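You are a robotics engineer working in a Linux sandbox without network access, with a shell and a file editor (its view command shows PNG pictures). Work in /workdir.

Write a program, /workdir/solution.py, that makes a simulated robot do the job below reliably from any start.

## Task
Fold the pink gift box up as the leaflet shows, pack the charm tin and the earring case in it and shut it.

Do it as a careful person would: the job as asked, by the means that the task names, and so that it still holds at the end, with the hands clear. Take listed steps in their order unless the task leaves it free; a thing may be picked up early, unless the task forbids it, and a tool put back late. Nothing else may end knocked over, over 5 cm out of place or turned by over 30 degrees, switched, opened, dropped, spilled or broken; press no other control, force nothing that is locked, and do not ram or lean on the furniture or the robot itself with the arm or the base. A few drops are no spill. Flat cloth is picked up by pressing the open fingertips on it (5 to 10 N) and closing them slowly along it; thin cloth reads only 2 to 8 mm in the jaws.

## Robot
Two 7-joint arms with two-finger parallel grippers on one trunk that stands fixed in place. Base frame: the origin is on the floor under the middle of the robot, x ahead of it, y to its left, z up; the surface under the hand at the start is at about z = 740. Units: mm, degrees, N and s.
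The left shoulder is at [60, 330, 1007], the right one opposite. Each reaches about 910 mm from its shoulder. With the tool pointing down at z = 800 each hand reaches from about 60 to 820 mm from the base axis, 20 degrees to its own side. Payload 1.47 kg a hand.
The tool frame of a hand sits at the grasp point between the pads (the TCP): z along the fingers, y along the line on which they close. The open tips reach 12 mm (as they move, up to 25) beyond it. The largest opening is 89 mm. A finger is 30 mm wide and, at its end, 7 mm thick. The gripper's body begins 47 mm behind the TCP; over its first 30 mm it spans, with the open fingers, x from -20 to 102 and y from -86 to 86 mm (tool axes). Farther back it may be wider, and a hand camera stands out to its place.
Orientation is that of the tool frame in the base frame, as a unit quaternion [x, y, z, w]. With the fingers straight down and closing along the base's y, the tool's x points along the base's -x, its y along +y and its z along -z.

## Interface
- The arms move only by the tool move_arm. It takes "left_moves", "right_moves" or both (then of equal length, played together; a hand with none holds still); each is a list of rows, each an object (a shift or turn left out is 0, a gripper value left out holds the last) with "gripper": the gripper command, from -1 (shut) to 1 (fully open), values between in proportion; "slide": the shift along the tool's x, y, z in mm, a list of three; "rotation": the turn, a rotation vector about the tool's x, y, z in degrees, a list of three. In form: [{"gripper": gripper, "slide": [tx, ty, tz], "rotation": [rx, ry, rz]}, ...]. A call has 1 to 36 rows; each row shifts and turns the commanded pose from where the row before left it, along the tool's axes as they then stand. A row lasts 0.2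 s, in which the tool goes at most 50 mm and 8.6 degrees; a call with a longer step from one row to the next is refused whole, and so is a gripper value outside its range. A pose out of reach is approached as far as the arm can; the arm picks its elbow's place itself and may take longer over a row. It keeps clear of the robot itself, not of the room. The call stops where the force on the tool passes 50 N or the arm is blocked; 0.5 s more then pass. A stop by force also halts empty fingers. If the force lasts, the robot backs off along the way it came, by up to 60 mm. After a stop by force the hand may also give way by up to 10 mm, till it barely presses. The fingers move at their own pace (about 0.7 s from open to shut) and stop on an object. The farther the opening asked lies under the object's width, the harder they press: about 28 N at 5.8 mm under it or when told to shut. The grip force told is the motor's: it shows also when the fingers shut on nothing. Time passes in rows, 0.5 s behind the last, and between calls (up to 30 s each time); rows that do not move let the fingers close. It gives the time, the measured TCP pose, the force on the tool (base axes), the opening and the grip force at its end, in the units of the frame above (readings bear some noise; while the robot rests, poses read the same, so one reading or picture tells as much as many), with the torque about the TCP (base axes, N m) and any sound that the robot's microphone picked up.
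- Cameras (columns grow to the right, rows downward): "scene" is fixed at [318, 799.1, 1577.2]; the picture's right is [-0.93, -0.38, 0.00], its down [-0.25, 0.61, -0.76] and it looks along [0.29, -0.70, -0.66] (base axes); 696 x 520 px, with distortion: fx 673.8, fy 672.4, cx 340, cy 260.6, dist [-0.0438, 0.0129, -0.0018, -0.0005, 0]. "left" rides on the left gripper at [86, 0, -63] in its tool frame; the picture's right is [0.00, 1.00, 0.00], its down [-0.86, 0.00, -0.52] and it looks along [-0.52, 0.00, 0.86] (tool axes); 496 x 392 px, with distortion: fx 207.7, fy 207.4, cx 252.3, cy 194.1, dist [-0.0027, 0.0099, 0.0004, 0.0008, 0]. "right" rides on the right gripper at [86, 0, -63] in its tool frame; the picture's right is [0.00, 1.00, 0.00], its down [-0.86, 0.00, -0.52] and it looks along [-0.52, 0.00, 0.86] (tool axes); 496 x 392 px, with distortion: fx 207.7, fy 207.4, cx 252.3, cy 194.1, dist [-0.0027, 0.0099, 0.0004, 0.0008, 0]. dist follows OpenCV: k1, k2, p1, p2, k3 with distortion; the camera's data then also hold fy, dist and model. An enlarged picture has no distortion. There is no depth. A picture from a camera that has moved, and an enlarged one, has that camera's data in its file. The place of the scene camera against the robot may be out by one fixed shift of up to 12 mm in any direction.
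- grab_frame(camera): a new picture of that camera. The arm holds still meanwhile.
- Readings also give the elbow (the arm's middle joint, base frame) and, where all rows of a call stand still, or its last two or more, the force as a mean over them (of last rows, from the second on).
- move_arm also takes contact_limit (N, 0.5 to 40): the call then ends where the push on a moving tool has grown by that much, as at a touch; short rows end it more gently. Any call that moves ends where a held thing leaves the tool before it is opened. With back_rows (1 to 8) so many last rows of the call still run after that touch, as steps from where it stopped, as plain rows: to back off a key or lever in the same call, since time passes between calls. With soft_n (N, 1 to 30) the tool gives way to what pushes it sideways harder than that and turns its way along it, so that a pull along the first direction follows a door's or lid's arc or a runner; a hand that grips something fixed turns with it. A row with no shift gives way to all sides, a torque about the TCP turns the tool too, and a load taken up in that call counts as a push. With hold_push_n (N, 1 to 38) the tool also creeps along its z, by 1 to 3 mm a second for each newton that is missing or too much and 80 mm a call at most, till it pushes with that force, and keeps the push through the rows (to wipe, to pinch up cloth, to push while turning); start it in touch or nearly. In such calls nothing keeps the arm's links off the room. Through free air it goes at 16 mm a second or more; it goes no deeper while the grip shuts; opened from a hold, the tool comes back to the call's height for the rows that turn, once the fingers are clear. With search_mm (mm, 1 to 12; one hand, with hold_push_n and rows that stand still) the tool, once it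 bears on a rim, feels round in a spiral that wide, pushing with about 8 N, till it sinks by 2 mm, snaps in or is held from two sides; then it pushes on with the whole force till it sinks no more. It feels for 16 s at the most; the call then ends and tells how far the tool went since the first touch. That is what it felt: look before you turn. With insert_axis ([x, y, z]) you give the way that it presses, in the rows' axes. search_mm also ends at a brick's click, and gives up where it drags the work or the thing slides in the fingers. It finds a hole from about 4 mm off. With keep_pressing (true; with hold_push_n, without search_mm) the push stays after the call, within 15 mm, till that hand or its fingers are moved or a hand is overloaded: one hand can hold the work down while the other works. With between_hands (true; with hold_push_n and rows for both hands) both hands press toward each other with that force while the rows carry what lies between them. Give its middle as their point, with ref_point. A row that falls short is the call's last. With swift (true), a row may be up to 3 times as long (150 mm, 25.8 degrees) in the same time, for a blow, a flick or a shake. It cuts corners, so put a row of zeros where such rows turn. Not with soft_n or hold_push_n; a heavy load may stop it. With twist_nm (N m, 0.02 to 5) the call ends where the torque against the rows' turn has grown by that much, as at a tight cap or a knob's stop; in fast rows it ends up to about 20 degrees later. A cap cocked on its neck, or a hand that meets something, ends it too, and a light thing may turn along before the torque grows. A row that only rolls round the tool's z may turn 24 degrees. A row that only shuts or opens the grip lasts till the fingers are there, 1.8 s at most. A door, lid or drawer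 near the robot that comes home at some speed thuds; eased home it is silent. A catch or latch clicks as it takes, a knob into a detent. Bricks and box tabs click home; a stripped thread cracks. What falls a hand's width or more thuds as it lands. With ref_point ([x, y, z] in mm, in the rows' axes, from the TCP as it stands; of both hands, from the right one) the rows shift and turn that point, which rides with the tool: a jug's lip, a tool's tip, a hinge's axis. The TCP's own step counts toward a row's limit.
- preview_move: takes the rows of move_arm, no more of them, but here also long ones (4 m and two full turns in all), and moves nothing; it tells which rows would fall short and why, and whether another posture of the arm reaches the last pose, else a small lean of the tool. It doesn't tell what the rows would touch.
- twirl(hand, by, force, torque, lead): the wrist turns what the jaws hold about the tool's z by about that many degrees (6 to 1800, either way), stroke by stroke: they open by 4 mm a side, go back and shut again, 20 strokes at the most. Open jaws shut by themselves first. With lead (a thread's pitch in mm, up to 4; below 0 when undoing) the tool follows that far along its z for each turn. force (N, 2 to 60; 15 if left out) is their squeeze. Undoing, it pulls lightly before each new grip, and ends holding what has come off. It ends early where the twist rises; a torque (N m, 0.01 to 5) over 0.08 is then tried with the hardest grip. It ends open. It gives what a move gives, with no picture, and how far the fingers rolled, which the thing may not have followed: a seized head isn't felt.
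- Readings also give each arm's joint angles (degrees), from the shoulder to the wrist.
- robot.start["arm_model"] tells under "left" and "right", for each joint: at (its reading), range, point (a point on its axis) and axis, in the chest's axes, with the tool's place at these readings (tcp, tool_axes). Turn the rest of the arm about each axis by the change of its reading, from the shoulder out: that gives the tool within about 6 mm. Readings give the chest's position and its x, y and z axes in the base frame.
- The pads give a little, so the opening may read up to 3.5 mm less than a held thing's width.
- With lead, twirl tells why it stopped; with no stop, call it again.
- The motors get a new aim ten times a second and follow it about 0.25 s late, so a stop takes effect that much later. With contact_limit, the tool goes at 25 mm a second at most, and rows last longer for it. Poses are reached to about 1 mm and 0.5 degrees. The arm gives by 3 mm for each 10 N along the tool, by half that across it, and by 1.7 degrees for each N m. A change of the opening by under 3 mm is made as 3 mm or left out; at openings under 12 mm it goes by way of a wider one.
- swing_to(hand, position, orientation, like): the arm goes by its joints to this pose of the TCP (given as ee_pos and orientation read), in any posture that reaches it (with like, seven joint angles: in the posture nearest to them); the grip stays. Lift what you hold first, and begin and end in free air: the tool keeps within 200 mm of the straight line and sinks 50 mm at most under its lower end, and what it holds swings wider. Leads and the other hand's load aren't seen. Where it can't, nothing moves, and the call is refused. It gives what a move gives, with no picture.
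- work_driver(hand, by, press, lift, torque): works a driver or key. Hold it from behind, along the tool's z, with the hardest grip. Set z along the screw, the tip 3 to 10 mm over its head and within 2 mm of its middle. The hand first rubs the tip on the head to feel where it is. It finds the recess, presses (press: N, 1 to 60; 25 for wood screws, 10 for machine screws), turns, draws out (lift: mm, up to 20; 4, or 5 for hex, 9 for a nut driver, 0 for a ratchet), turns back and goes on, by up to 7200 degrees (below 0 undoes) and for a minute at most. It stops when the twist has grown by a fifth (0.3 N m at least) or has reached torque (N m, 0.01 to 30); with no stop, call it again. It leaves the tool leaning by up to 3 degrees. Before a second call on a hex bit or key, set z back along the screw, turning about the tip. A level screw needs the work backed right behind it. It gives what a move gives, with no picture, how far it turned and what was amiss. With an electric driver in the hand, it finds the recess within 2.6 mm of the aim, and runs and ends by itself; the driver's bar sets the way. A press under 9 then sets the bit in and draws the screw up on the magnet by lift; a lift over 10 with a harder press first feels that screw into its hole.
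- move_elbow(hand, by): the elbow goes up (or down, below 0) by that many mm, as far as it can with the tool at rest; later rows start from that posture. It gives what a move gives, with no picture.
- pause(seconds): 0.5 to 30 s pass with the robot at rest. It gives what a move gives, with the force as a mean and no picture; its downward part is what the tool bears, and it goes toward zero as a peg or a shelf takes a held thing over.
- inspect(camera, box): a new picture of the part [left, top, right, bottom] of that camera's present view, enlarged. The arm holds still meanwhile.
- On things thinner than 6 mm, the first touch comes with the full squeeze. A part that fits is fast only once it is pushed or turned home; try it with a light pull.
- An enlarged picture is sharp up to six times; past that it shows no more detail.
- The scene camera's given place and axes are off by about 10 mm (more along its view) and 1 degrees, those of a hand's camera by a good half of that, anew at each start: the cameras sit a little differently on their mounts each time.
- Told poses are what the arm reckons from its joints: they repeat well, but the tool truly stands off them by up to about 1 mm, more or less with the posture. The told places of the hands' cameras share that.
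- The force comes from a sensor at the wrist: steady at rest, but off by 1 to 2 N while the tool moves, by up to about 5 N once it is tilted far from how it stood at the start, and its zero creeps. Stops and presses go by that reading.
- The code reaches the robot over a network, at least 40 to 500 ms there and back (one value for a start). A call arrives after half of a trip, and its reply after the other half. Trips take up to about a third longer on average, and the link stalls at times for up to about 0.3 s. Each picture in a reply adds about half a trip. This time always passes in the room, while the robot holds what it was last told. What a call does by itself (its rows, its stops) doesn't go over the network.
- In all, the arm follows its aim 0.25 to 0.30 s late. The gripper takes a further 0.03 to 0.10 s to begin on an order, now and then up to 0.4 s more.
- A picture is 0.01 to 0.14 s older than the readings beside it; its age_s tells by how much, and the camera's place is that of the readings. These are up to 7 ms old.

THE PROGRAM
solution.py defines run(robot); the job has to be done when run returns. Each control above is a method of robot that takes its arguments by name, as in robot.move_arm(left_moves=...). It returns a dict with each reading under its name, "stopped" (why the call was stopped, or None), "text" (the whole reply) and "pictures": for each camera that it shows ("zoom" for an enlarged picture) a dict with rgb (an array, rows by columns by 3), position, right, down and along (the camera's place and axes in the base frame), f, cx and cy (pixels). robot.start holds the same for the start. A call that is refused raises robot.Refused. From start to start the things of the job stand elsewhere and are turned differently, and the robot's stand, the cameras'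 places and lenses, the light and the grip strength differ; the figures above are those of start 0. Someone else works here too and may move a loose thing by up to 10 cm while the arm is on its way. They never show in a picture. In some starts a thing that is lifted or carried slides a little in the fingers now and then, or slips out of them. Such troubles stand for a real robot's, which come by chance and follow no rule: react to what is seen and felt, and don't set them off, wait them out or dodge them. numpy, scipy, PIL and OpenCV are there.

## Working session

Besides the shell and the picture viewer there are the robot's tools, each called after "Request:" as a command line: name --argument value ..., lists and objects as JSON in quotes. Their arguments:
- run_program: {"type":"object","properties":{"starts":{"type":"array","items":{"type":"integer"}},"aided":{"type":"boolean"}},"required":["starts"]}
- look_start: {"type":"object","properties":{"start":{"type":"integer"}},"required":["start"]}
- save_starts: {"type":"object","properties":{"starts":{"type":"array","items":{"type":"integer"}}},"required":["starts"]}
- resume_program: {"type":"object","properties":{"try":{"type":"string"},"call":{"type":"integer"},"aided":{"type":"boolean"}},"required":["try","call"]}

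Start 0 reads:
time_s: 0.0
left_ee_pos: [338.9, 617.8, 1032.4]
left_orientation: [0.001, 1.0, 0.0, -0.001]
left_ft_force: [0.0, 0.0, 0.0]
left_moment: [0.0, 0.0, 0.0]
left_width: 88.7
left_gripper_force: 0.1
left_joint angles: [-54.7, -15.2, 7.8, 121.7, 2.1, 73.4, 132.1]
left_elbow: [50.1, 303.8, 1303.1]
right_ee_pos: [428.8, -173.8, 1068.7]
right_orientation: [0.0, 1.0, 0.0, 0.001]
right_ft_force: [0.0, 0.0, 0.0]
right_moment: [0.0, 0.0, 0.0]
right_width: 88.7
right_gripper_force: 0.2
right_joint angles: [83.9, -25.8, -48.9, 115.3, -19.3, 82.8, -139.5]
right_elbow: [89.0, -430.1, 1286.0]
chest position: [0.1, 0.1, 1007.1]
chest axes: [[1.0, -0.0004, 0.0], [0.0004, 1.0, 0.0], [0.0, 0.0, 1.0]]
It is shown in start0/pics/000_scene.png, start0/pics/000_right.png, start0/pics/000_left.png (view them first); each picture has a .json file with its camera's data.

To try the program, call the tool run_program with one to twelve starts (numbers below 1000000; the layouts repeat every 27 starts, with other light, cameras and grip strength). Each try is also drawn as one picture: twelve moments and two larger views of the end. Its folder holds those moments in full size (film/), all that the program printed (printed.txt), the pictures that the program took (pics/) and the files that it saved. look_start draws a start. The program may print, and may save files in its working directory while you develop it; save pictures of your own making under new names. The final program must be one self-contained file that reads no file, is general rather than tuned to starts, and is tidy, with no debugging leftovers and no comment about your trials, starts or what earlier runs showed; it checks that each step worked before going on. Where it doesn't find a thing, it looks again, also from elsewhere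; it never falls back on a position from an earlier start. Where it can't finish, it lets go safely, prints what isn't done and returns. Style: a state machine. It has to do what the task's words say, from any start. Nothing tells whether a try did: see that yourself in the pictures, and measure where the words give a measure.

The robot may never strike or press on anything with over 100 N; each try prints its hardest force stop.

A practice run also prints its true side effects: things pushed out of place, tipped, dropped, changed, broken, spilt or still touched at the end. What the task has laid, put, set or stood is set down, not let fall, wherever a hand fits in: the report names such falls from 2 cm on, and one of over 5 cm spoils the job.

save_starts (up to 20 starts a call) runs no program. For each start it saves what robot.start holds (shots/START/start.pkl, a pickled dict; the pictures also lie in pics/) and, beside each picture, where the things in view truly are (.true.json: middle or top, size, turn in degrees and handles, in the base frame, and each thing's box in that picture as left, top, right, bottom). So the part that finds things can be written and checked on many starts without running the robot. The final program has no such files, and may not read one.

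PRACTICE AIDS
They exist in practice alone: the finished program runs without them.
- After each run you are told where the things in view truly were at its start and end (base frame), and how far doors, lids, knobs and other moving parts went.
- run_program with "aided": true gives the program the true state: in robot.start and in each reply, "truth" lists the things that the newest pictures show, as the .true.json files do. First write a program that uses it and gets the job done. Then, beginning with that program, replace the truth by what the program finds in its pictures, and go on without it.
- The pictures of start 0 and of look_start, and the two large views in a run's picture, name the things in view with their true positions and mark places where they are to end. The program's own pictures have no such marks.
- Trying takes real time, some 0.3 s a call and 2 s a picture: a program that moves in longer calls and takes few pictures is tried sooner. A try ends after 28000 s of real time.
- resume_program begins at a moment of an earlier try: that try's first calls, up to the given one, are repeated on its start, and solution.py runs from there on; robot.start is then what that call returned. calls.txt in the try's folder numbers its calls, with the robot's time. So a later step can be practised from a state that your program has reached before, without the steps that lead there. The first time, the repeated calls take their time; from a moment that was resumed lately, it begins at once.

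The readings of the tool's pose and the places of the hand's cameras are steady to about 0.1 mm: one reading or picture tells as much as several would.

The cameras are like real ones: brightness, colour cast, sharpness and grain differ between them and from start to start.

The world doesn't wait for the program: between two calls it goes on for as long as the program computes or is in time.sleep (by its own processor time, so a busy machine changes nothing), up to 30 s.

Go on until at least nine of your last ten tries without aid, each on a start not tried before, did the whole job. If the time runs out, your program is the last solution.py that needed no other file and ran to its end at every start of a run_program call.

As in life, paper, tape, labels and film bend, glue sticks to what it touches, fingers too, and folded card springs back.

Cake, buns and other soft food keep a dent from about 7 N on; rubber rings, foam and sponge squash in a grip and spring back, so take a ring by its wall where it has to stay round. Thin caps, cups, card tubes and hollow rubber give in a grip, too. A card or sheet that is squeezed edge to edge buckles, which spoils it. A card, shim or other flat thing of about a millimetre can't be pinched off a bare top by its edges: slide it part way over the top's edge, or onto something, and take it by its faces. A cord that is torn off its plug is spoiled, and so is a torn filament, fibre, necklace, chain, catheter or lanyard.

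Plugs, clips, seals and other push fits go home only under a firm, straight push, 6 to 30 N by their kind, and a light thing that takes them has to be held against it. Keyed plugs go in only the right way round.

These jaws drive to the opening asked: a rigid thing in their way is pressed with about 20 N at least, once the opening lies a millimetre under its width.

```bash
cd /workdir; ls -laR . | head -50; cat start0/pics/*.json; nproc; free -g; python3 -c "import cv2, scipy, numpy; print(cv2.__version__, scipy.__version__, numpy.__version__)"
```

```text
.:
total 16
drwxr-xr-x  4 agent agent 4096 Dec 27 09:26 .
drwxr-xr-x 22 root  root  4096 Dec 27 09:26 ..
drwxr-xr-x  2 agent agent 4096 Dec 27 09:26 pics
drwxr-xr-x  3 agent agent 4096 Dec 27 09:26 start0

./pics:
total 8
drwxr-xr-x 2 agent agent 4096 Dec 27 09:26 .
drwxr-xr-x 4 agent agent 4096 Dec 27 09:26 ..

./start0:
total 12
drwxr-xr-x 3 agent agent 4096 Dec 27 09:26 .
drwxr-xr-x 4 agent agent 4096 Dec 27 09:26 ..
drwxr-xr-x 2 agent agent 4096 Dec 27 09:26 pics

./start0/pics:
total 1036
drwxr-xr-x 2 agent agent   4096 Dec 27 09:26 .
drwxr-xr-x 3 agent agent   4096 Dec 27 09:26 ..
-rw-r--r-- 1 agent agent    273 Jan  1  1970 000_left.json
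-rw-r--r-- 1 agent agent 250212 Jan  1  1970 000_left.png
-rw-r--r-- 1 agent agent    274 Jan  1  1970 000_right.json
-rw-r--r-- 1 agent agent 222400 Jan  1  1970 000_right.png
-rw-r--r-- 1 agent agent    276 Jan  1  1970 000_scene.json
-rw-r--r-- 1 agent agent 557709 Jan  1  1970 000_scene.png
{"position": [253.0, 618.3, 1095.7], "right": [0.0018, 1.0, -0.0007], "down": [0.8569, -0.0012, 0.5156], "along": [0.5156, -0.0015, -0.8569], "f": 207.7, "cx": 252.3, "cy": 194.1, "fy": 207.4, "dist": [-0.0027, 0.0099, 0.0004, 0.0008, 0], "model": "radial", "age_s": 0.018}{"position": [342.9, -174.0, 1130.8], "right": [0.0008, 1.0, -0.0006], "down": [0.8556, -0.0004, 0.5176], "along": [0.5176, -0.0009, -0.8556], "f": 207.7, "cx": 252.3, "cy": 194.1, "fy": 207.4, "dist": [-0.0027, 0.0099, 0.0004, 0.0008, 0], "model": "radial", "age_s": 0.045}{"position": [318.0, 799.1, 1577.2], "right": [-0.9256, -0.3785, 0.0], "down": [-0.248, 0.6065, -0.7554], "along": [0.2859, -0.6992, -0.6553], "f": 673.8, "cx": 340.0, "cy": 260.6, "fy": 672.4, "dist": [-0.0438, 0.0129, -0.0018, -0.0005, 0], "model": "radial", "age_s": 0.038}2
               total        used        free      shared  buff/cache   available
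Mem:               3           0           3           0           0           3
Swap:              0           0           0
4.12.0 1.16.1 2.3.5
```

View /workdir/start0/pics/000_scene.png

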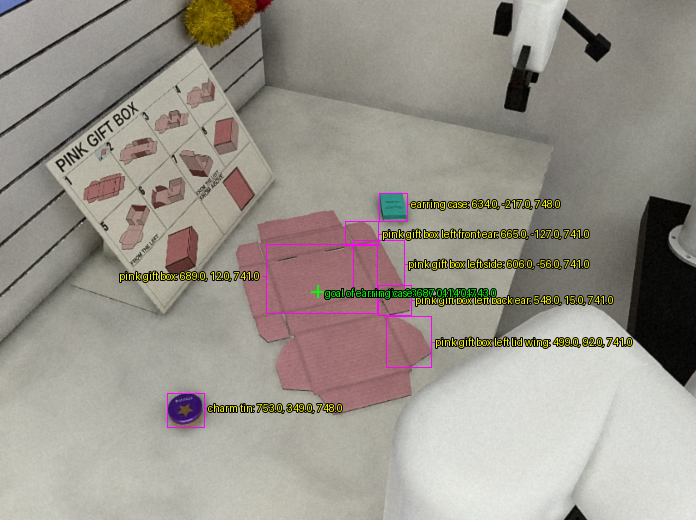

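View /workdir/start0/pics/000_right.png

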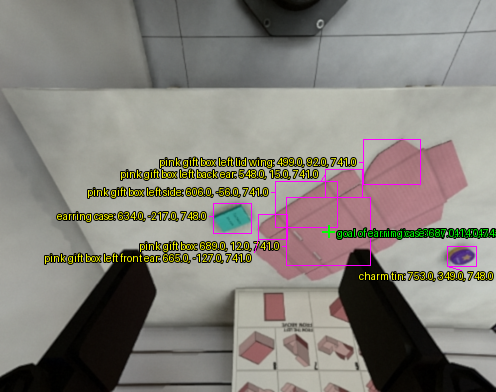

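View /workdir/start0/pics/000_left.png

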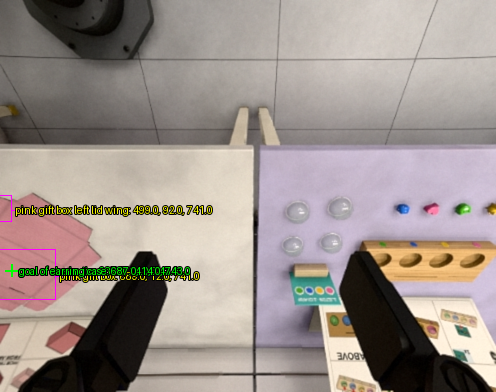

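Request:
save_starts --starts '[0,1,2,3,4,5,6,7,8,9,10,11,12,13,14,15,16,17,18,19]'

```text
shots/0: start.pkl, pics/000_scene.true.json, pics/000_right.true.json, pics/000_left.true.json
shots/1: start.pkl, pics/000_scene.true.json, pics/000_right.true.json, pics/000_left.true.json
shots/2: start.pkl, pics/000_scene.true.json, pics/000_right.true.json, pics/000_left.true.json
shots/3: start.pkl, pics/000_scene.true.json, pics/000_right.true.json, pics/000_left.true.json
shots/4: start.pkl, pics/000_scene.true.json, pics/000_right.true.json, pics/000_left.true.json
shots/5: start.pkl, pics/000_scene.true.json, pics/000_right.true.json, pics/000_left.true.json
shots/6: start.pkl, pics/000_scene.true.json, pics/000_right.true.json, pics/000_left.true.json
shots/7: start.pkl, pics/000_scene.true.json, pics/000_right.true.json, pics/000_left.true.json
shots/8: start.pkl, pics/000_scene.true.json, pics/000_right.true.json, pics/000_left.true.json
shots/9: start.pkl, pics/000_scene.true.json, pics/000_right.true.json, pics/000_left.true.json
shots/10: start.pkl, pics/000_scene.true.json, pics/000_right.true.json, pics/000_left.true.json
shots/11: start.pkl, pics/000_scene.true.json, pics/000_right.true.json, pics/000_left.true.json
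shots/12: start.pkl, pics/000_scene.true.json, pics/000_right.true.json, pics/000_left.true.json
shots/13: start.pkl, pics/000_scene.true.json, pics/000_right.true.json, pics/000_left.true.json
shots/14: start.pkl, pics/000_scene.true.json, pics/000_right.true.json, pics/000_left.true.json
shots/15: start.pkl, pics/000_scene.true.json, pics/000_right.true.json, pics/000_left.true.json
shots/16: start.pkl, pics/000_scene.true.json, pics/000_right.true.json, pics/000_left.true.json
shots/17: start.pkl, pics/000_scene.true.json, pics/000_right.true.json, pics/000_left.true.json
shots/18: start.pkl, pics/000_scene.true.json, pics/000_right.true.json, pics/000_left.true.json
shots/19: start.pkl, pics/000_scene.true.json, pics/000_right.true.json, pics/000_left.true.json
```

Request:
save_starts --starts '[20,21,22,23,24,25,26]'

```text
shots/20: start.pkl, pics/000_scene.true.json, pics/000_right.true.json, pics/000_left.true.json
shots/21: start.pkl, pics/000_scene.true.json, pics/000_right.true.json, pics/000_left.true.json
shots/22: start.pkl, pics/000_scene.true.json, pics/000_right.true.json, pics/000_left.true.json
shots/23: start.pkl, pics/000_scene.true.json, pics/000_right.true.json, pics/000_left.true.json
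shots/24: start.pkl, pics/000_scene.true.json, pics/000_right.true.json, pics/000_left.true.json
shots/25: start.pkl, pics/000_scene.true.json, pics/000_right.true.json, pics/000_left.true.json
shots/26: start.pkl, pics/000_scene.true.json, pics/000_right.true.json, pics/000_left.true.json
```

```bash
cd /workdir; ls shots/0 shots/0/pics; cat shots/0/pics/*.true.json; python3 -c "
import pickle
d=pickle.load(open('shots/0/start.pkl','rb'))
for k,v in d.items():
    if k=='pictures':
        for c,p in v.items(): print(c,{kk:(vv if kk!='rgb' else vv.shape) for kk,vv in p.items()})
    else: print(k,v)
"
```

```text
shots/0:
pics
start.pkl

shots/0/pics:
000_left.json
000_left.png
000_left.true.json
000_right.json
000_right.png
000_right.true.json
000_scene.json
000_scene.png
000_scene.true.json
{"time_s": 0.0, "things": [{"name": "pink gift box", "centre": [689.0, 12.0, 741.0], "size": [163.0, 133.0, 3.0], "yaw": 39.0, "tilt": 0, "foot_top_z": [740.0, 743.0], "box": [-7, 249, 55, 299]}, {"name": "charm tin", "centre": [753.0, 349.0, 748.0], "size": [50.0, 50.0, 17.0], "yaw": 38.0, "tilt": 0, "foot_top_z": [740.0, 757.0]}, {"name": "pink gift box inside", "top": [687.0, 14.0, 743.0], "size": [136.0, 96.0], "yaw": 39.0}, {"name": "earring case", "centre": [634.0, -217.0, 748.0], "size": [46.0, 70.0, 17.0], "yaw": 26.0, "tilt": 0, "foot_top_z": [740.0, 757.0]}, {"name": "pink gift box left side", "centre": [606.0, -56.0, 741.0], "moves": "turns", "axis": [-0.64, 0.77, 0.0], "pivot": [626.0, -39.0, 741.0], "now": -0.0, "shut_open": [90.0, 0.0]}, {"name": "pink gift box left back ear", "centre": [548.0, 15.0, 741.0], "handles": [[542.0, 39.0, 741.0]], "moves": "turns", "axis": [0.77, 0.64, 0.0], "pivot": [565.0, -7.0, 741.0], "now": 0.0, "shut_open": [90.0, 0.0]}, {"name": "pink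 gift box left front ear", "centre": [665.0, -127.0, 741.0], "handles": [[687.0, -138.0, 741.0]], "moves": "turns", "axis": [-0.77, -0.64, 0.0], "pivot": [645.0, -105.0, 741.0], "now": -0.0, "shut_open": [90.0, 0.0]}, {"name": "pink gift box left lid wing", "centre": [499.0, 92.0, 741.0], "handles": [[478.0, 91.0, 741.0]], "moves": "turns", "axis": [-0.64, 0.77, 0.0], "pivot": [515.0, 102.0, 741.0], "now": 0.0, "shut_open": [90.0, 0.0], "box": [-5, 195, 11, 221]}]}{"time_s": 0.0, "things": [{"name": "pink gift box", "centre": [689.0, 12.0, 741.0], "size": [163.0, 133.0, 3.0], "yaw": 39.0, "tilt": 0, "foot_top_z": [740.0, 743.0], "box": [286, 197, 370, 265]}, {"name": "charm tin", "centre": [753.0, 349.0, 748.0], "size": [50.0, 50.0, 17.0], "yaw": 38.0, "tilt": 0, "foot_top_z": [740.0, 757.0], "box": [447, 246, 476, 266]}, {"name": "pink gift box inside", "top": [687.0, 14.0, 743.0], "size": [136.0, 96.0], "yaw": 39.0}, {"name": "earring case", "centre": [634.0, -217.0, 748.0], "size": [46.0, 70.0, 17.0], "yaw": 26.0, "tilt": 0, "foot_top_z": [740.0, 757.0], "box": [213, 203, 251, 233]}, {"name": "pink gift box left side", "centre": [606.0, -56.0, 741.0], "moves": "turns", "axis": [-0.64, 0.77, 0.0], "pivot": [626.0, -39.0, 741.0], "now": -0.0, "shut_open": [90.0, 0.0], "box": [275, 181, 337, 227]}, {"name": "pink gift box left back ear", "centre": [548.0, 15.0, 741.0], "handles": [[542.0, 39.0, 741.0]], "moves": "turns", "axis": [0.77, 0.64, 0.0], "pivot": [565.0, -7.0, 741.0], "now": 0.0, "shut_open": [90.0, 0.0], "box": [325, 169, 362, 197]}, {"name": "pink gift box left front ear", "centre": [665.0, -127.0, 741.0], "handles": [[687.0, -138.0, 741.0]], "moves": "turns", "axis": [-0.77, -0.64, 0.0], "pivot": [645.0, -105.0, 741.0], "now": -0.0, "shut_open": [90.0, 0.0],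 "box": [258, 214, 287, 239]}, {"name": "pink gift box left lid wing", "centre": [499.0, 92.0, 741.0], "handles": [[478.0, 91.0, 741.0]], "moves": "turns", "axis": [-0.64, 0.77, 0.0], "pivot": [515.0, 102.0, 741.0], "now": 0.0, "shut_open": [90.0, 0.0], "box": [363, 139, 420, 184]}]}{"time_s": 0.0, "things": [{"name": "pink gift box", "centre": [689.0, 12.0, 741.0], "size": [163.0, 133.0, 3.0], "yaw": 39.0, "tilt": 0, "foot_top_z": [740.0, 743.0], "box": [266, 244, 377, 313]}, {"name": "charm tin", "centre": [753.0, 349.0, 748.0], "size": [50.0, 50.0, 17.0], "yaw": 38.0, "tilt": 0, "foot_top_z": [740.0, 757.0], "box": [167, 393, 204, 427]}, {"name": "pink gift box inside", "top": [687.0, 14.0, 743.0], "size": [136.0, 96.0], "yaw": 39.0}, {"name": "earring case", "centre": [634.0, -217.0, 748.0], "size": [46.0, 70.0, 17.0], "yaw": 26.0, "tilt": 0, "foot_top_z": [740.0, 757.0], "box": [379, 193, 407, 221]}, {"name": "pink gift box left side", "centre": [606.0, -56.0, 741.0], "moves": "turns", "axis": [-0.64, 0.77, 0.0], "pivot": [626.0, -39.0, 741.0], "now": -0.0, "shut_open": [90.0, 0.0], "box": [353, 240, 404, 292]}, {"name": "pink gift box left back ear", "centre": [548.0, 15.0, 741.0], "handles": [[542.0, 39.0, 741.0]], "moves": "turns", "axis": [0.77, 0.64, 0.0], "pivot": [565.0, -7.0, 741.0], "now": 0.0, "shut_open": [90.0, 0.0], "box": [378, 285, 411, 315]}, {"name": "pink gift box left front ear", "centre": [665.0, -127.0, 741.0], "handles": [[687.0, -138.0, 741.0]], "moves": "turns", "axis": [-0.77, -0.64, 0.0], "pivot": [645.0, -105.0, 741.0], "now": -0.0, "shut_open": [90.0, 0.0], "box": [345, 221, 378, 245]}, {"name": "pink gift box left lid wing", "centre": [499.0, 92.0, 741.0], "handles": [[478.0, 91.0, 741.0]], "moves": "turns", "axis": [-0.64, 0.77, 0.0], "pivot":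 [515.0, 102.0, 741.0], "now": 0.0, "shut_open": [90.0, 0.0], "box": [386, 316, 431, 367]}]}stopped None
text time_s: 0.0
left_ee_pos: [338.9, 617.8, 1032.4]
left_orientation: [0.001, 1.0, 0.0, -0.001]
left_ft_force: [0.0, 0.0, 0.0]
left_moment: [0.0, 0.0, 0.0]
left_width: 88.7
left_gripper_force: 0.1
left_joint angles: [-54.7, -15.2, 7.8, 121.7, 2.1, 73.4, 132.1]
left_elbow: [50.1, 303.8, 1303.1]
right_ee_pos: [428.8, -173.8, 1068.7]
right_orientation: [0.0, 1.0, 0.0, 0.001]
right_ft_force: [0.0, 0.0, 0.0]
right_moment: [0.0, 0.0, 0.0]
right_width: 88.7
right_gripper_force: 0.2
right_joint angles: [83.9, -25.8, -48.9, 115.3, -19.3, 82.8, -139.5]
right_elbow: [89.0, -430.1, 1286.0]
chest position: [0.1, 0.1, 1007.1]
chest axes: [[1.0, -0.0004, 0.0], [0.0004, 1.0, 0.0], [0.0, 0.0, 1.0]]
time_s 0.0
left_ee_pos [338.9, 617.8, 1032.4]
left_orientation [0.001, 1.0, 0.0, -0.001]
left_ft_force [0.0, 0.0, 0.0]
left_moment [0.0, 0.0, 0.0]
left_width 88.7
left_gripper_force 0.1
left_joint angles [-54.7, -15.2, 7.8, 121.7, 2.1, 73.4, 132.1]
left_elbow [50.1, 303.8, 1303.1]
right_ee_pos [428.8, -173.8, 1068.7]
right_orientation [0.0, 1.0, 0.0, 0.001]
right_ft_force [0.0, 0.0, 0.0]
right_moment [0.0, 0.0, 0.0]
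right_width 88.7
right_gripper_force 0.2
right_joint angles [83.9, -25.8, -48.9, 115.3, -19.3, 82.8, -139.5]
right_elbow [89.0, -430.1, 1286.0]
chest position [0.1, 0.1, 1007.1]
chest axes [[1.0, -0.0004, 0.0], [0.0004, 1.0, 0.0], [0.0, 0.0, 1.0]]
scene {'position': array([ 318. ,  799.1, 1577.2]), 'right': array([-0.9256, -0.3785,  0.    ]), 'down': array([-0.248 ,  0.6065, -0.7554]), 'along': array([ 0.2859, -0.6992, -0.6553]), 'f': 673.8, 'cx': 340.0, 'cy': 260.6, 'fy': 672.4, 'dist': array([-0.0438,  0.0129, -0.0018, -0.0005,  0.    ]), 'model': 'radial', 'age_s': 0.038, 'rgb': (520, 696, 3)}
right {'position': array([ 342.9, -174. , 1130.8]), 'right': array([ 8.e-04,  1.e+00, -6.e-04]), 'down': array([ 8.556e-01, -4.000e-04,  5.176e-01]), 'along': array([ 0.5176, -0.0009, -0.8556]), 'f': 207.7, 'cx': 252.3, 'cy': 194.1, 'fy': 207.4, 'dist': array([-0.0027,  0.0099,  0.0004,  0.0008,  0.    ]), 'model': 'radial', 'age_s': 0.045, 'rgb': (392, 496, 3)}
left {'position': array([ 253. ,  618.3, 1095.7]), 'right': array([ 1.8e-03,  1.0e+00, -7.0e-04]), 'down': array([ 0.8569, -0.0012,  0.5156]), 'along': array([ 0.5156, -0.0015, -0.8569]), 'f': 207.7, 'cx': 252.3, 'cy': 194.1, 'fy': 207.4, 'dist': array([-0.0027,  0.0099,  0.0004,  0.0008,  0.    ]), 'model': 'radial', 'age_s': 0.018, 'rgb': (392, 496, 3)}
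arm_model {'left': {'at': [-54.7, -15.23, 7.78, 121.75, 2.08, 73.41, 132.14], 'range': [[-175.0, 175.0], [-116.0, 118.0], [-175.0, 175.0], [-3.0, 181.0], [-175.0, 175.0], [-95.0, 178.0], [-175.0, 175.0]], 'point': [[60.0, 330.0, 0.0], [60.0, 330.0, 0.0], [15.5, 267.2, 282.7], [50.3, 304.1, 296.4], [287.8, 561.6, 272.5], [287.8, 561.6, 272.5], [338.8, 617.9, 175.4]], 'axis': [[0.0, 0.0, -1.0], [-0.8161, 0.5779, 0.0], [0.1518, 0.2143, -0.9649], [-0.7331, 0.6792, 0.0356], [-0.6437, -0.7097, 0.2865], [-0.7406, 0.672, 0.0009], [0.0013, 0.0001, 1.0]], 'slides': [False, False, False, False, False, False, False], 'tcp': [338.6, 617.9, 25.6], 'tool_axes': [[-1.0, 0.0014, 0.0013], [0.0014, 1.0, -0.0002], [-0.0013, -0.0001, -1.0]]}, 'right': {'at': [83.86, -25.78, -48.86, 115.27, -19.32, 82.75, -139.46], 'range': [[-175.0, 175.0], [-116.0, 118.0], [-175.0, 175.0], [-3.0, 181.0], [-175.0, 175.0], [-95.0, 178.0], [-175.0, 175.0]], 'point': [[60.0, -330.0, 0.0], [60.0, -330.0, 0.0], [46.4, -456.7, 263.8], [89.0, -430.0, 278.9], [371.0, -222.8, 308.4], [371.0, -222.8, 308.4], [428.8, -173.4, 211.5]], 'axis': [[0.0, 0.0, 1.0], [-0.9943, 0.107, 0.0], [-0.0465, -0.4325, 0.9005], [-0.5816, 0.7446, 0.3276], [0.7543, 0.6444, -0.1256], [-0.6496, 0.7603, -0.0008], [0.001, -0.0002, -1.0]], 'slides': [False, False, False, False, False, False, False], 'tcp': [429.0, -173.5, 61.7], 'tool_axes': [[-1.0, 0.0004, -0.001], [0.0004, 1.0, -0.0002], [0.001, -0.0002, -1.0]]}}
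```

```bash
cd /workdir; mkdir -p my; python3 -c "
import cv2,numpy as np
for g in range(3):
    ims=[cv2.imread(f'shots/{i}/pics/000_scene.png') for i in range(g*9,g*9+9)]
    for i,im in enumerate(ims): cv2.putText(im,str(g*9+i),(10,40),0,1.2,(0,0,255),3)
    M=np.vstack([np.hstack(ims[r*3:r*3+3]) for r in range(3)])
    cv2.imwrite(f'my/scenes{g}.jpg',M)
"
```

```text
(no output)
```

View /workdir/my/scenes0.jpg

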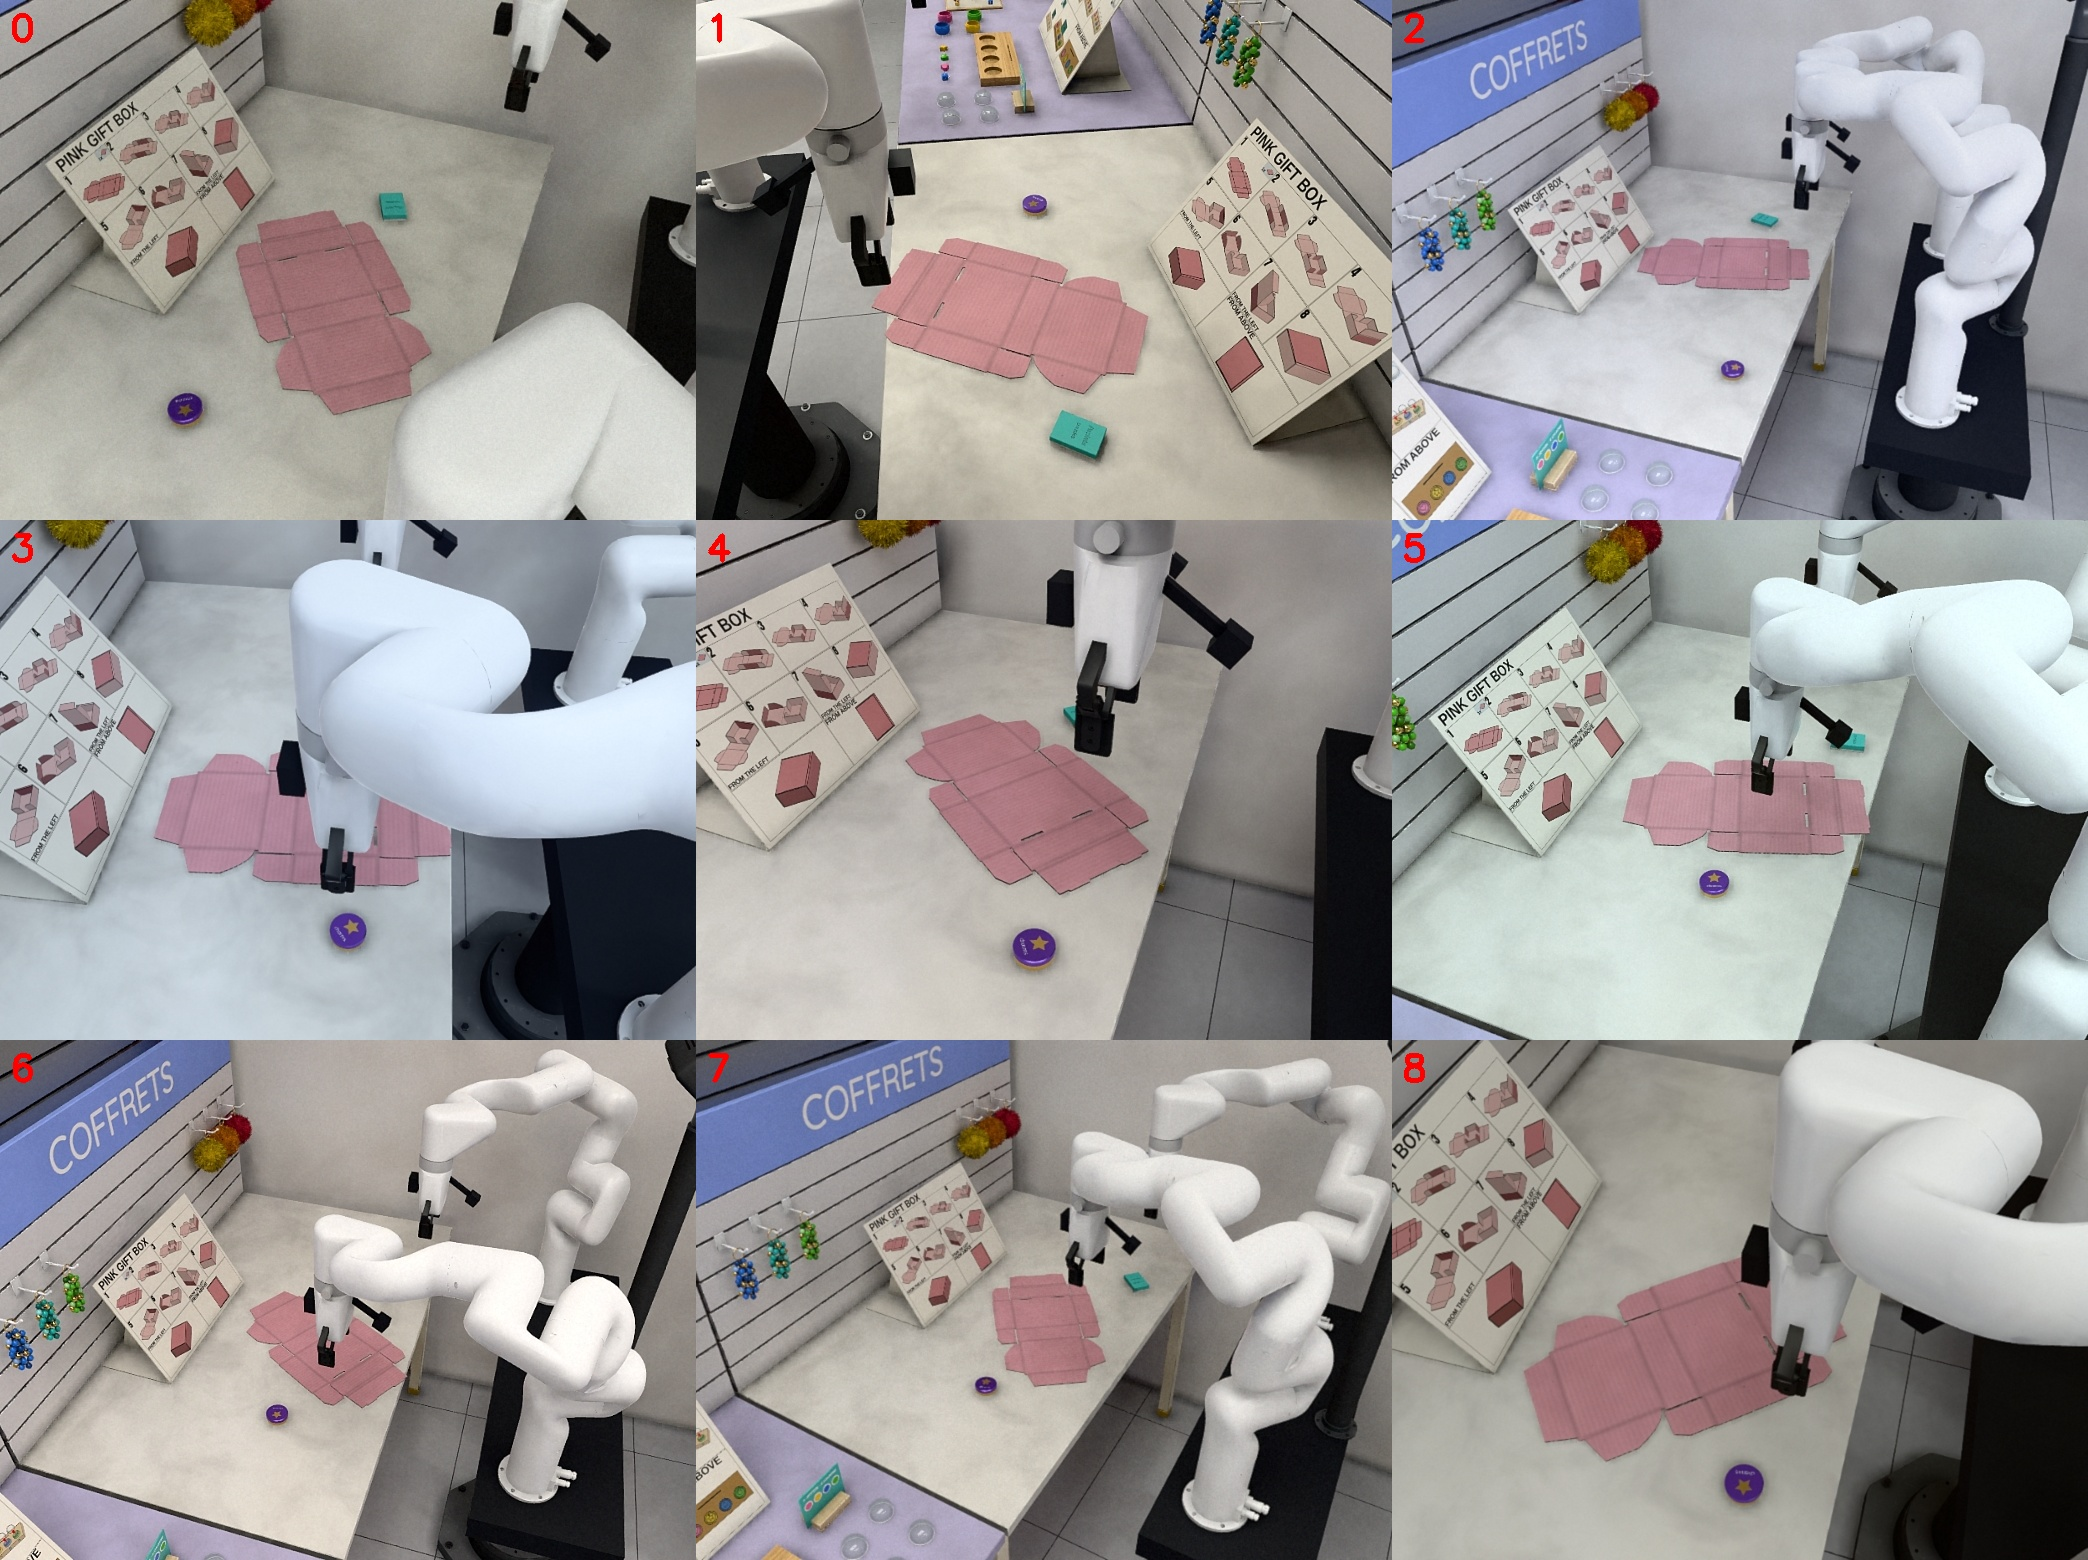

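```bash
cd /workdir; python3 -c "
import json,pickle
for i in range(27):
    t=json.load(open(f'shots/{i}/pics/000_scene.true.json'))['things']
    d=pickle.load(open(f'shots/{i}/start.pkl','rb'))
    T={x['name']:x for x in t}
    s=''
    for n,x in T.items():
        if 'size' in x and 'inside' not in n: s+=f\" {n[:8]} {[int(v) for v in x['centre']]} {[int(v) for v in x['size']]} y{x['yaw']:.0f}\"
    print(i,s, len(T), [int(v) for v in d['left_ee_pos']],[int(v) for v in d['right_ee_pos']], d['pictures']['scene']['position'].astype(int))
"
```

```text
0  pink gif [689, 12, 741] [163, 133, 3] y39 charm ti [753, 349, 748] [50, 50, 17] y38 earring  [634, -217, 748] [46, 70, 17] y26 8 [338, 617, 1032] [428, -173, 1068] [ 318  799 1577]
1  pink gif [537, -32, 741] [163, 133, 3] y-117 charm ti [664, 202, 748] [50, 50, 17] y140 earring  [655, -305, 748] [46, 70, 17] y-122 capsule  [690, 610, 788] [100, 3, 85] y-90 sign res [690, 610, 751] [80, 50, 22] y-90 16 [461, 655, 1012] [424, -184, 1039] [ 545 -647 1477]
2  pink gif [580, -91, 741] [163, 133, 3] y-76 charm ti [467, 352, 748] [50, 50, 17] y115 earring  [590, -328, 748] [46, 70, 17] y-106 16 [376, 106, 1068] [445, -206, 1009] [ 124 1404 1718]
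3  pink gif [506, 16, 741] [163, 133, 3] y-86 charm ti [467, 224, 748] [50, 50, 17] y131 earring  [488, -201, 748] [46, 70, 17] y-133 16 [472, 249, 1007] [472, -215, 1001] [ 450  581 1483]
4  pink gif [585, -58, 741] [163, 133, 3] y-126 charm ti [488, 204, 748] [50, 50, 17] y125 earring  [591, -318, 748] [46, 70, 17] y-138 16 [433, 159, 1052] [544, -276, 975] [ 317  635 1345]
5  pink gif [500, -112, 741] [163, 133, 3] y-72 charm ti [533, 123, 748] [50, 50, 17] y-159 earring  [409, -348, 748] [46, 70, 17] y99 16 [457, 69, 982] [464, -315, 1025] [ 245  834 1610]
6  pink gif [555, 91, 741] [163, 133, 3] y-121 charm ti [622, 329, 748] [50, 50, 17] y15 earring  [485, -234, 748] [46, 70, 17] y-120 15 [483, 337, 1014] [382, -85, 1057] [ 196 1250 1917]
7  pink gif [647, -49, 741] [163, 133, 3] y37 charm ti [617, 275, 748] [50, 50, 17] y-156 earring  [487, -289, 748] [46, 70, 17] y48 16 [438, 148, 1054] [418, -198, 1048] [ -42 1193 1801]
8  pink gif [541, 51, 741] [163, 133, 3] y-48 charm ti [441, 264, 748] [50, 50, 17] y12 earring  [473, -269, 748] [46, 70, 17] y0 16 [399, 233, 1054] [445, -125, 1014] [ 355  570 1550]
9  pink gif [551, 3, 741] [163, 133, 3] y29 charm ti [619, 283, 748] [50, 50, 17] y-97 earring  [666, -266, 748] [46, 70, 17] y0 13 [422, 188, 1071] [355, -600, 1032] [ 407  565 1512]
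10  pink gif [503, 11, 741] [163, 133, 3] y-97 charm ti [488, 207, 748] [50, 50, 17] y98 earring  [537, -240, 748] [46, 70, 17] y128 16 [417, 200, 1037] [417, -197, 1078] [ 174  771 1679]
11  pink gif [554, 40, 741] [163, 133, 3] y-73 charm ti [560, 310, 748] [50, 50, 17] y20 earring  [579, -214, 748] [46, 70, 17] y-45 16 [486, 218, 975] [448, -115, 1006] [ 429  625 1487]
12  pink gif [576, -115, 741] [163, 133, 3] y-87 charm ti [709, 208, 748] [50, 50, 17] y-56 earring  [617, -404, 748] [46, 70, 17] y-59 capsule  [690, 610, 788] [100, 3, 85] y-90 sign res [690, 610, 751] [80, 50, 22] y-90 14 [493, 610, 981] [428, -317, 1040] [ 293  717 1584]
13  pink gif [460, -52, 741] [163, 133, 3] y-76 charm ti [513, 204, 748] [50, 50, 17] y-74 earring  [527, -331, 748] [46, 70, 17] y77 16 [378, 101, 1067] [597, -279, 997] [ 261  542 1394]
14  pink gif [548, 218, 741] [163, 133, 3] y-151 charm ti [729, 436, 748] [50, 50, 17] y-84 earring  [643, -162, 748] [46, 70, 17] y108 16 [472, 355, 1019] [417, -511, 1078] [ 100 1100 2123]
15  pink gif [503, 45, 741] [163, 133, 3] y-117 charm ti [514, 266, 748] [50, 50, 17] y-28 earring  [449, -184, 748] [46, 70, 17] y-95 16 [412, 211, 1064] [440, -141, 1031] [ 177  591 1415]
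16  pink gif [497, 69, 741] [163, 133, 3] y81 charm ti [507, 309, 748] [50, 50, 17] y31 earring  [503, -259, 748] [46, 70, 17] y-161 16 [453, 215, 1043] [430, -170, 1076] [ 248  650 1387]
17  pink gif [583, -24, 741] [163, 133, 3] y101 charm ti [611, 208, 748] [50, 50, 17] y85 earring  [658, -305, 748] [46, 70, 17] y-153 16 [418, 198, 1017] [592, -293, 981] [ 330  917 1476]
18  pink gif [541, 60, 741] [163, 133, 3] y-72 charm ti [542, 332, 748] [50, 50, 17] y-116 earring  [461, -260, 748] [46, 70, 17] y-145 15 [400, 231, 1065] [443, -133, 1052] [ 208  970 1608]
19  pink gif [508, -231, 741] [163, 133, 3] y101 charm ti [513, 83, 748] [50, 50, 17] y98 earring  [510, -455, 748] [46, 70, 17] y105 16 [389, -27, 1082] [481, -457, 1059] [ 373  417 1487]
20  pink gif [524, -97, 741] [163, 133, 3] y-127 charm ti [531, 212, 748] [50, 50, 17] y152 earring  [513, -324, 748] [46, 70, 17] y32 16 [440, 140, 1039] [529, -345, 1017] [ 125  710 1691]
21  pink gif [529, 27, 741] [163, 133, 3] y-97 charm ti [531, 275, 748] [50, 50, 17] y51 earring  [484, -339, 748] [46, 70, 17] y-147 16 [431, 169, 1023] [436, -152, 1033] [ 254  972 1526]
22  pink gif [579, 7, 741] [163, 133, 3] y-118 charm ti [659, 333, 748] [50, 50, 17] y169 earring  [596, -252, 748] [46, 70, 17] y14 16 [419, 195, 1082] [541, -163, 978] [ 378  462 1597]
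23  pink gif [552, 80, 741] [163, 133, 3] y-93 charm ti [572, 283, 748] [50, 50, 17] y99 earring  [591, -127, 748] [46, 70, 17] y-31 16 [439, 303, 1017] [450, -105, 1009] [ 459  717 1335]
24  pink gif [496, 67, 741] [163, 133, 3] y-100 charm ti [588, 272, 748] [50, 50, 17] y0 earring  [495, -144, 748] [46, 70, 17] y-12 16 [569, 329, 1030] [435, -155, 1035] [ 248  159 1664]
25  pink gif [568, -69, 741] [163, 133, 3] y-83 charm ti [517, 131, 748] [50, 50, 17] y-117 earring  [722, -265, 748] [46, 70, 17] y-59 15 [442, 133, 1042] [407, -218, 1069] [ 486  567 1412]
26  pink gif [551, 48, 741] [163, 133, 3] y-75 charm ti [589, 274, 748] [50, 50, 17] y52 earring  [536, -209, 748] [46, 70, 17] y-8 16 [477, 235, 1006] [450, -108, 988] [ 263  578 1417]
```

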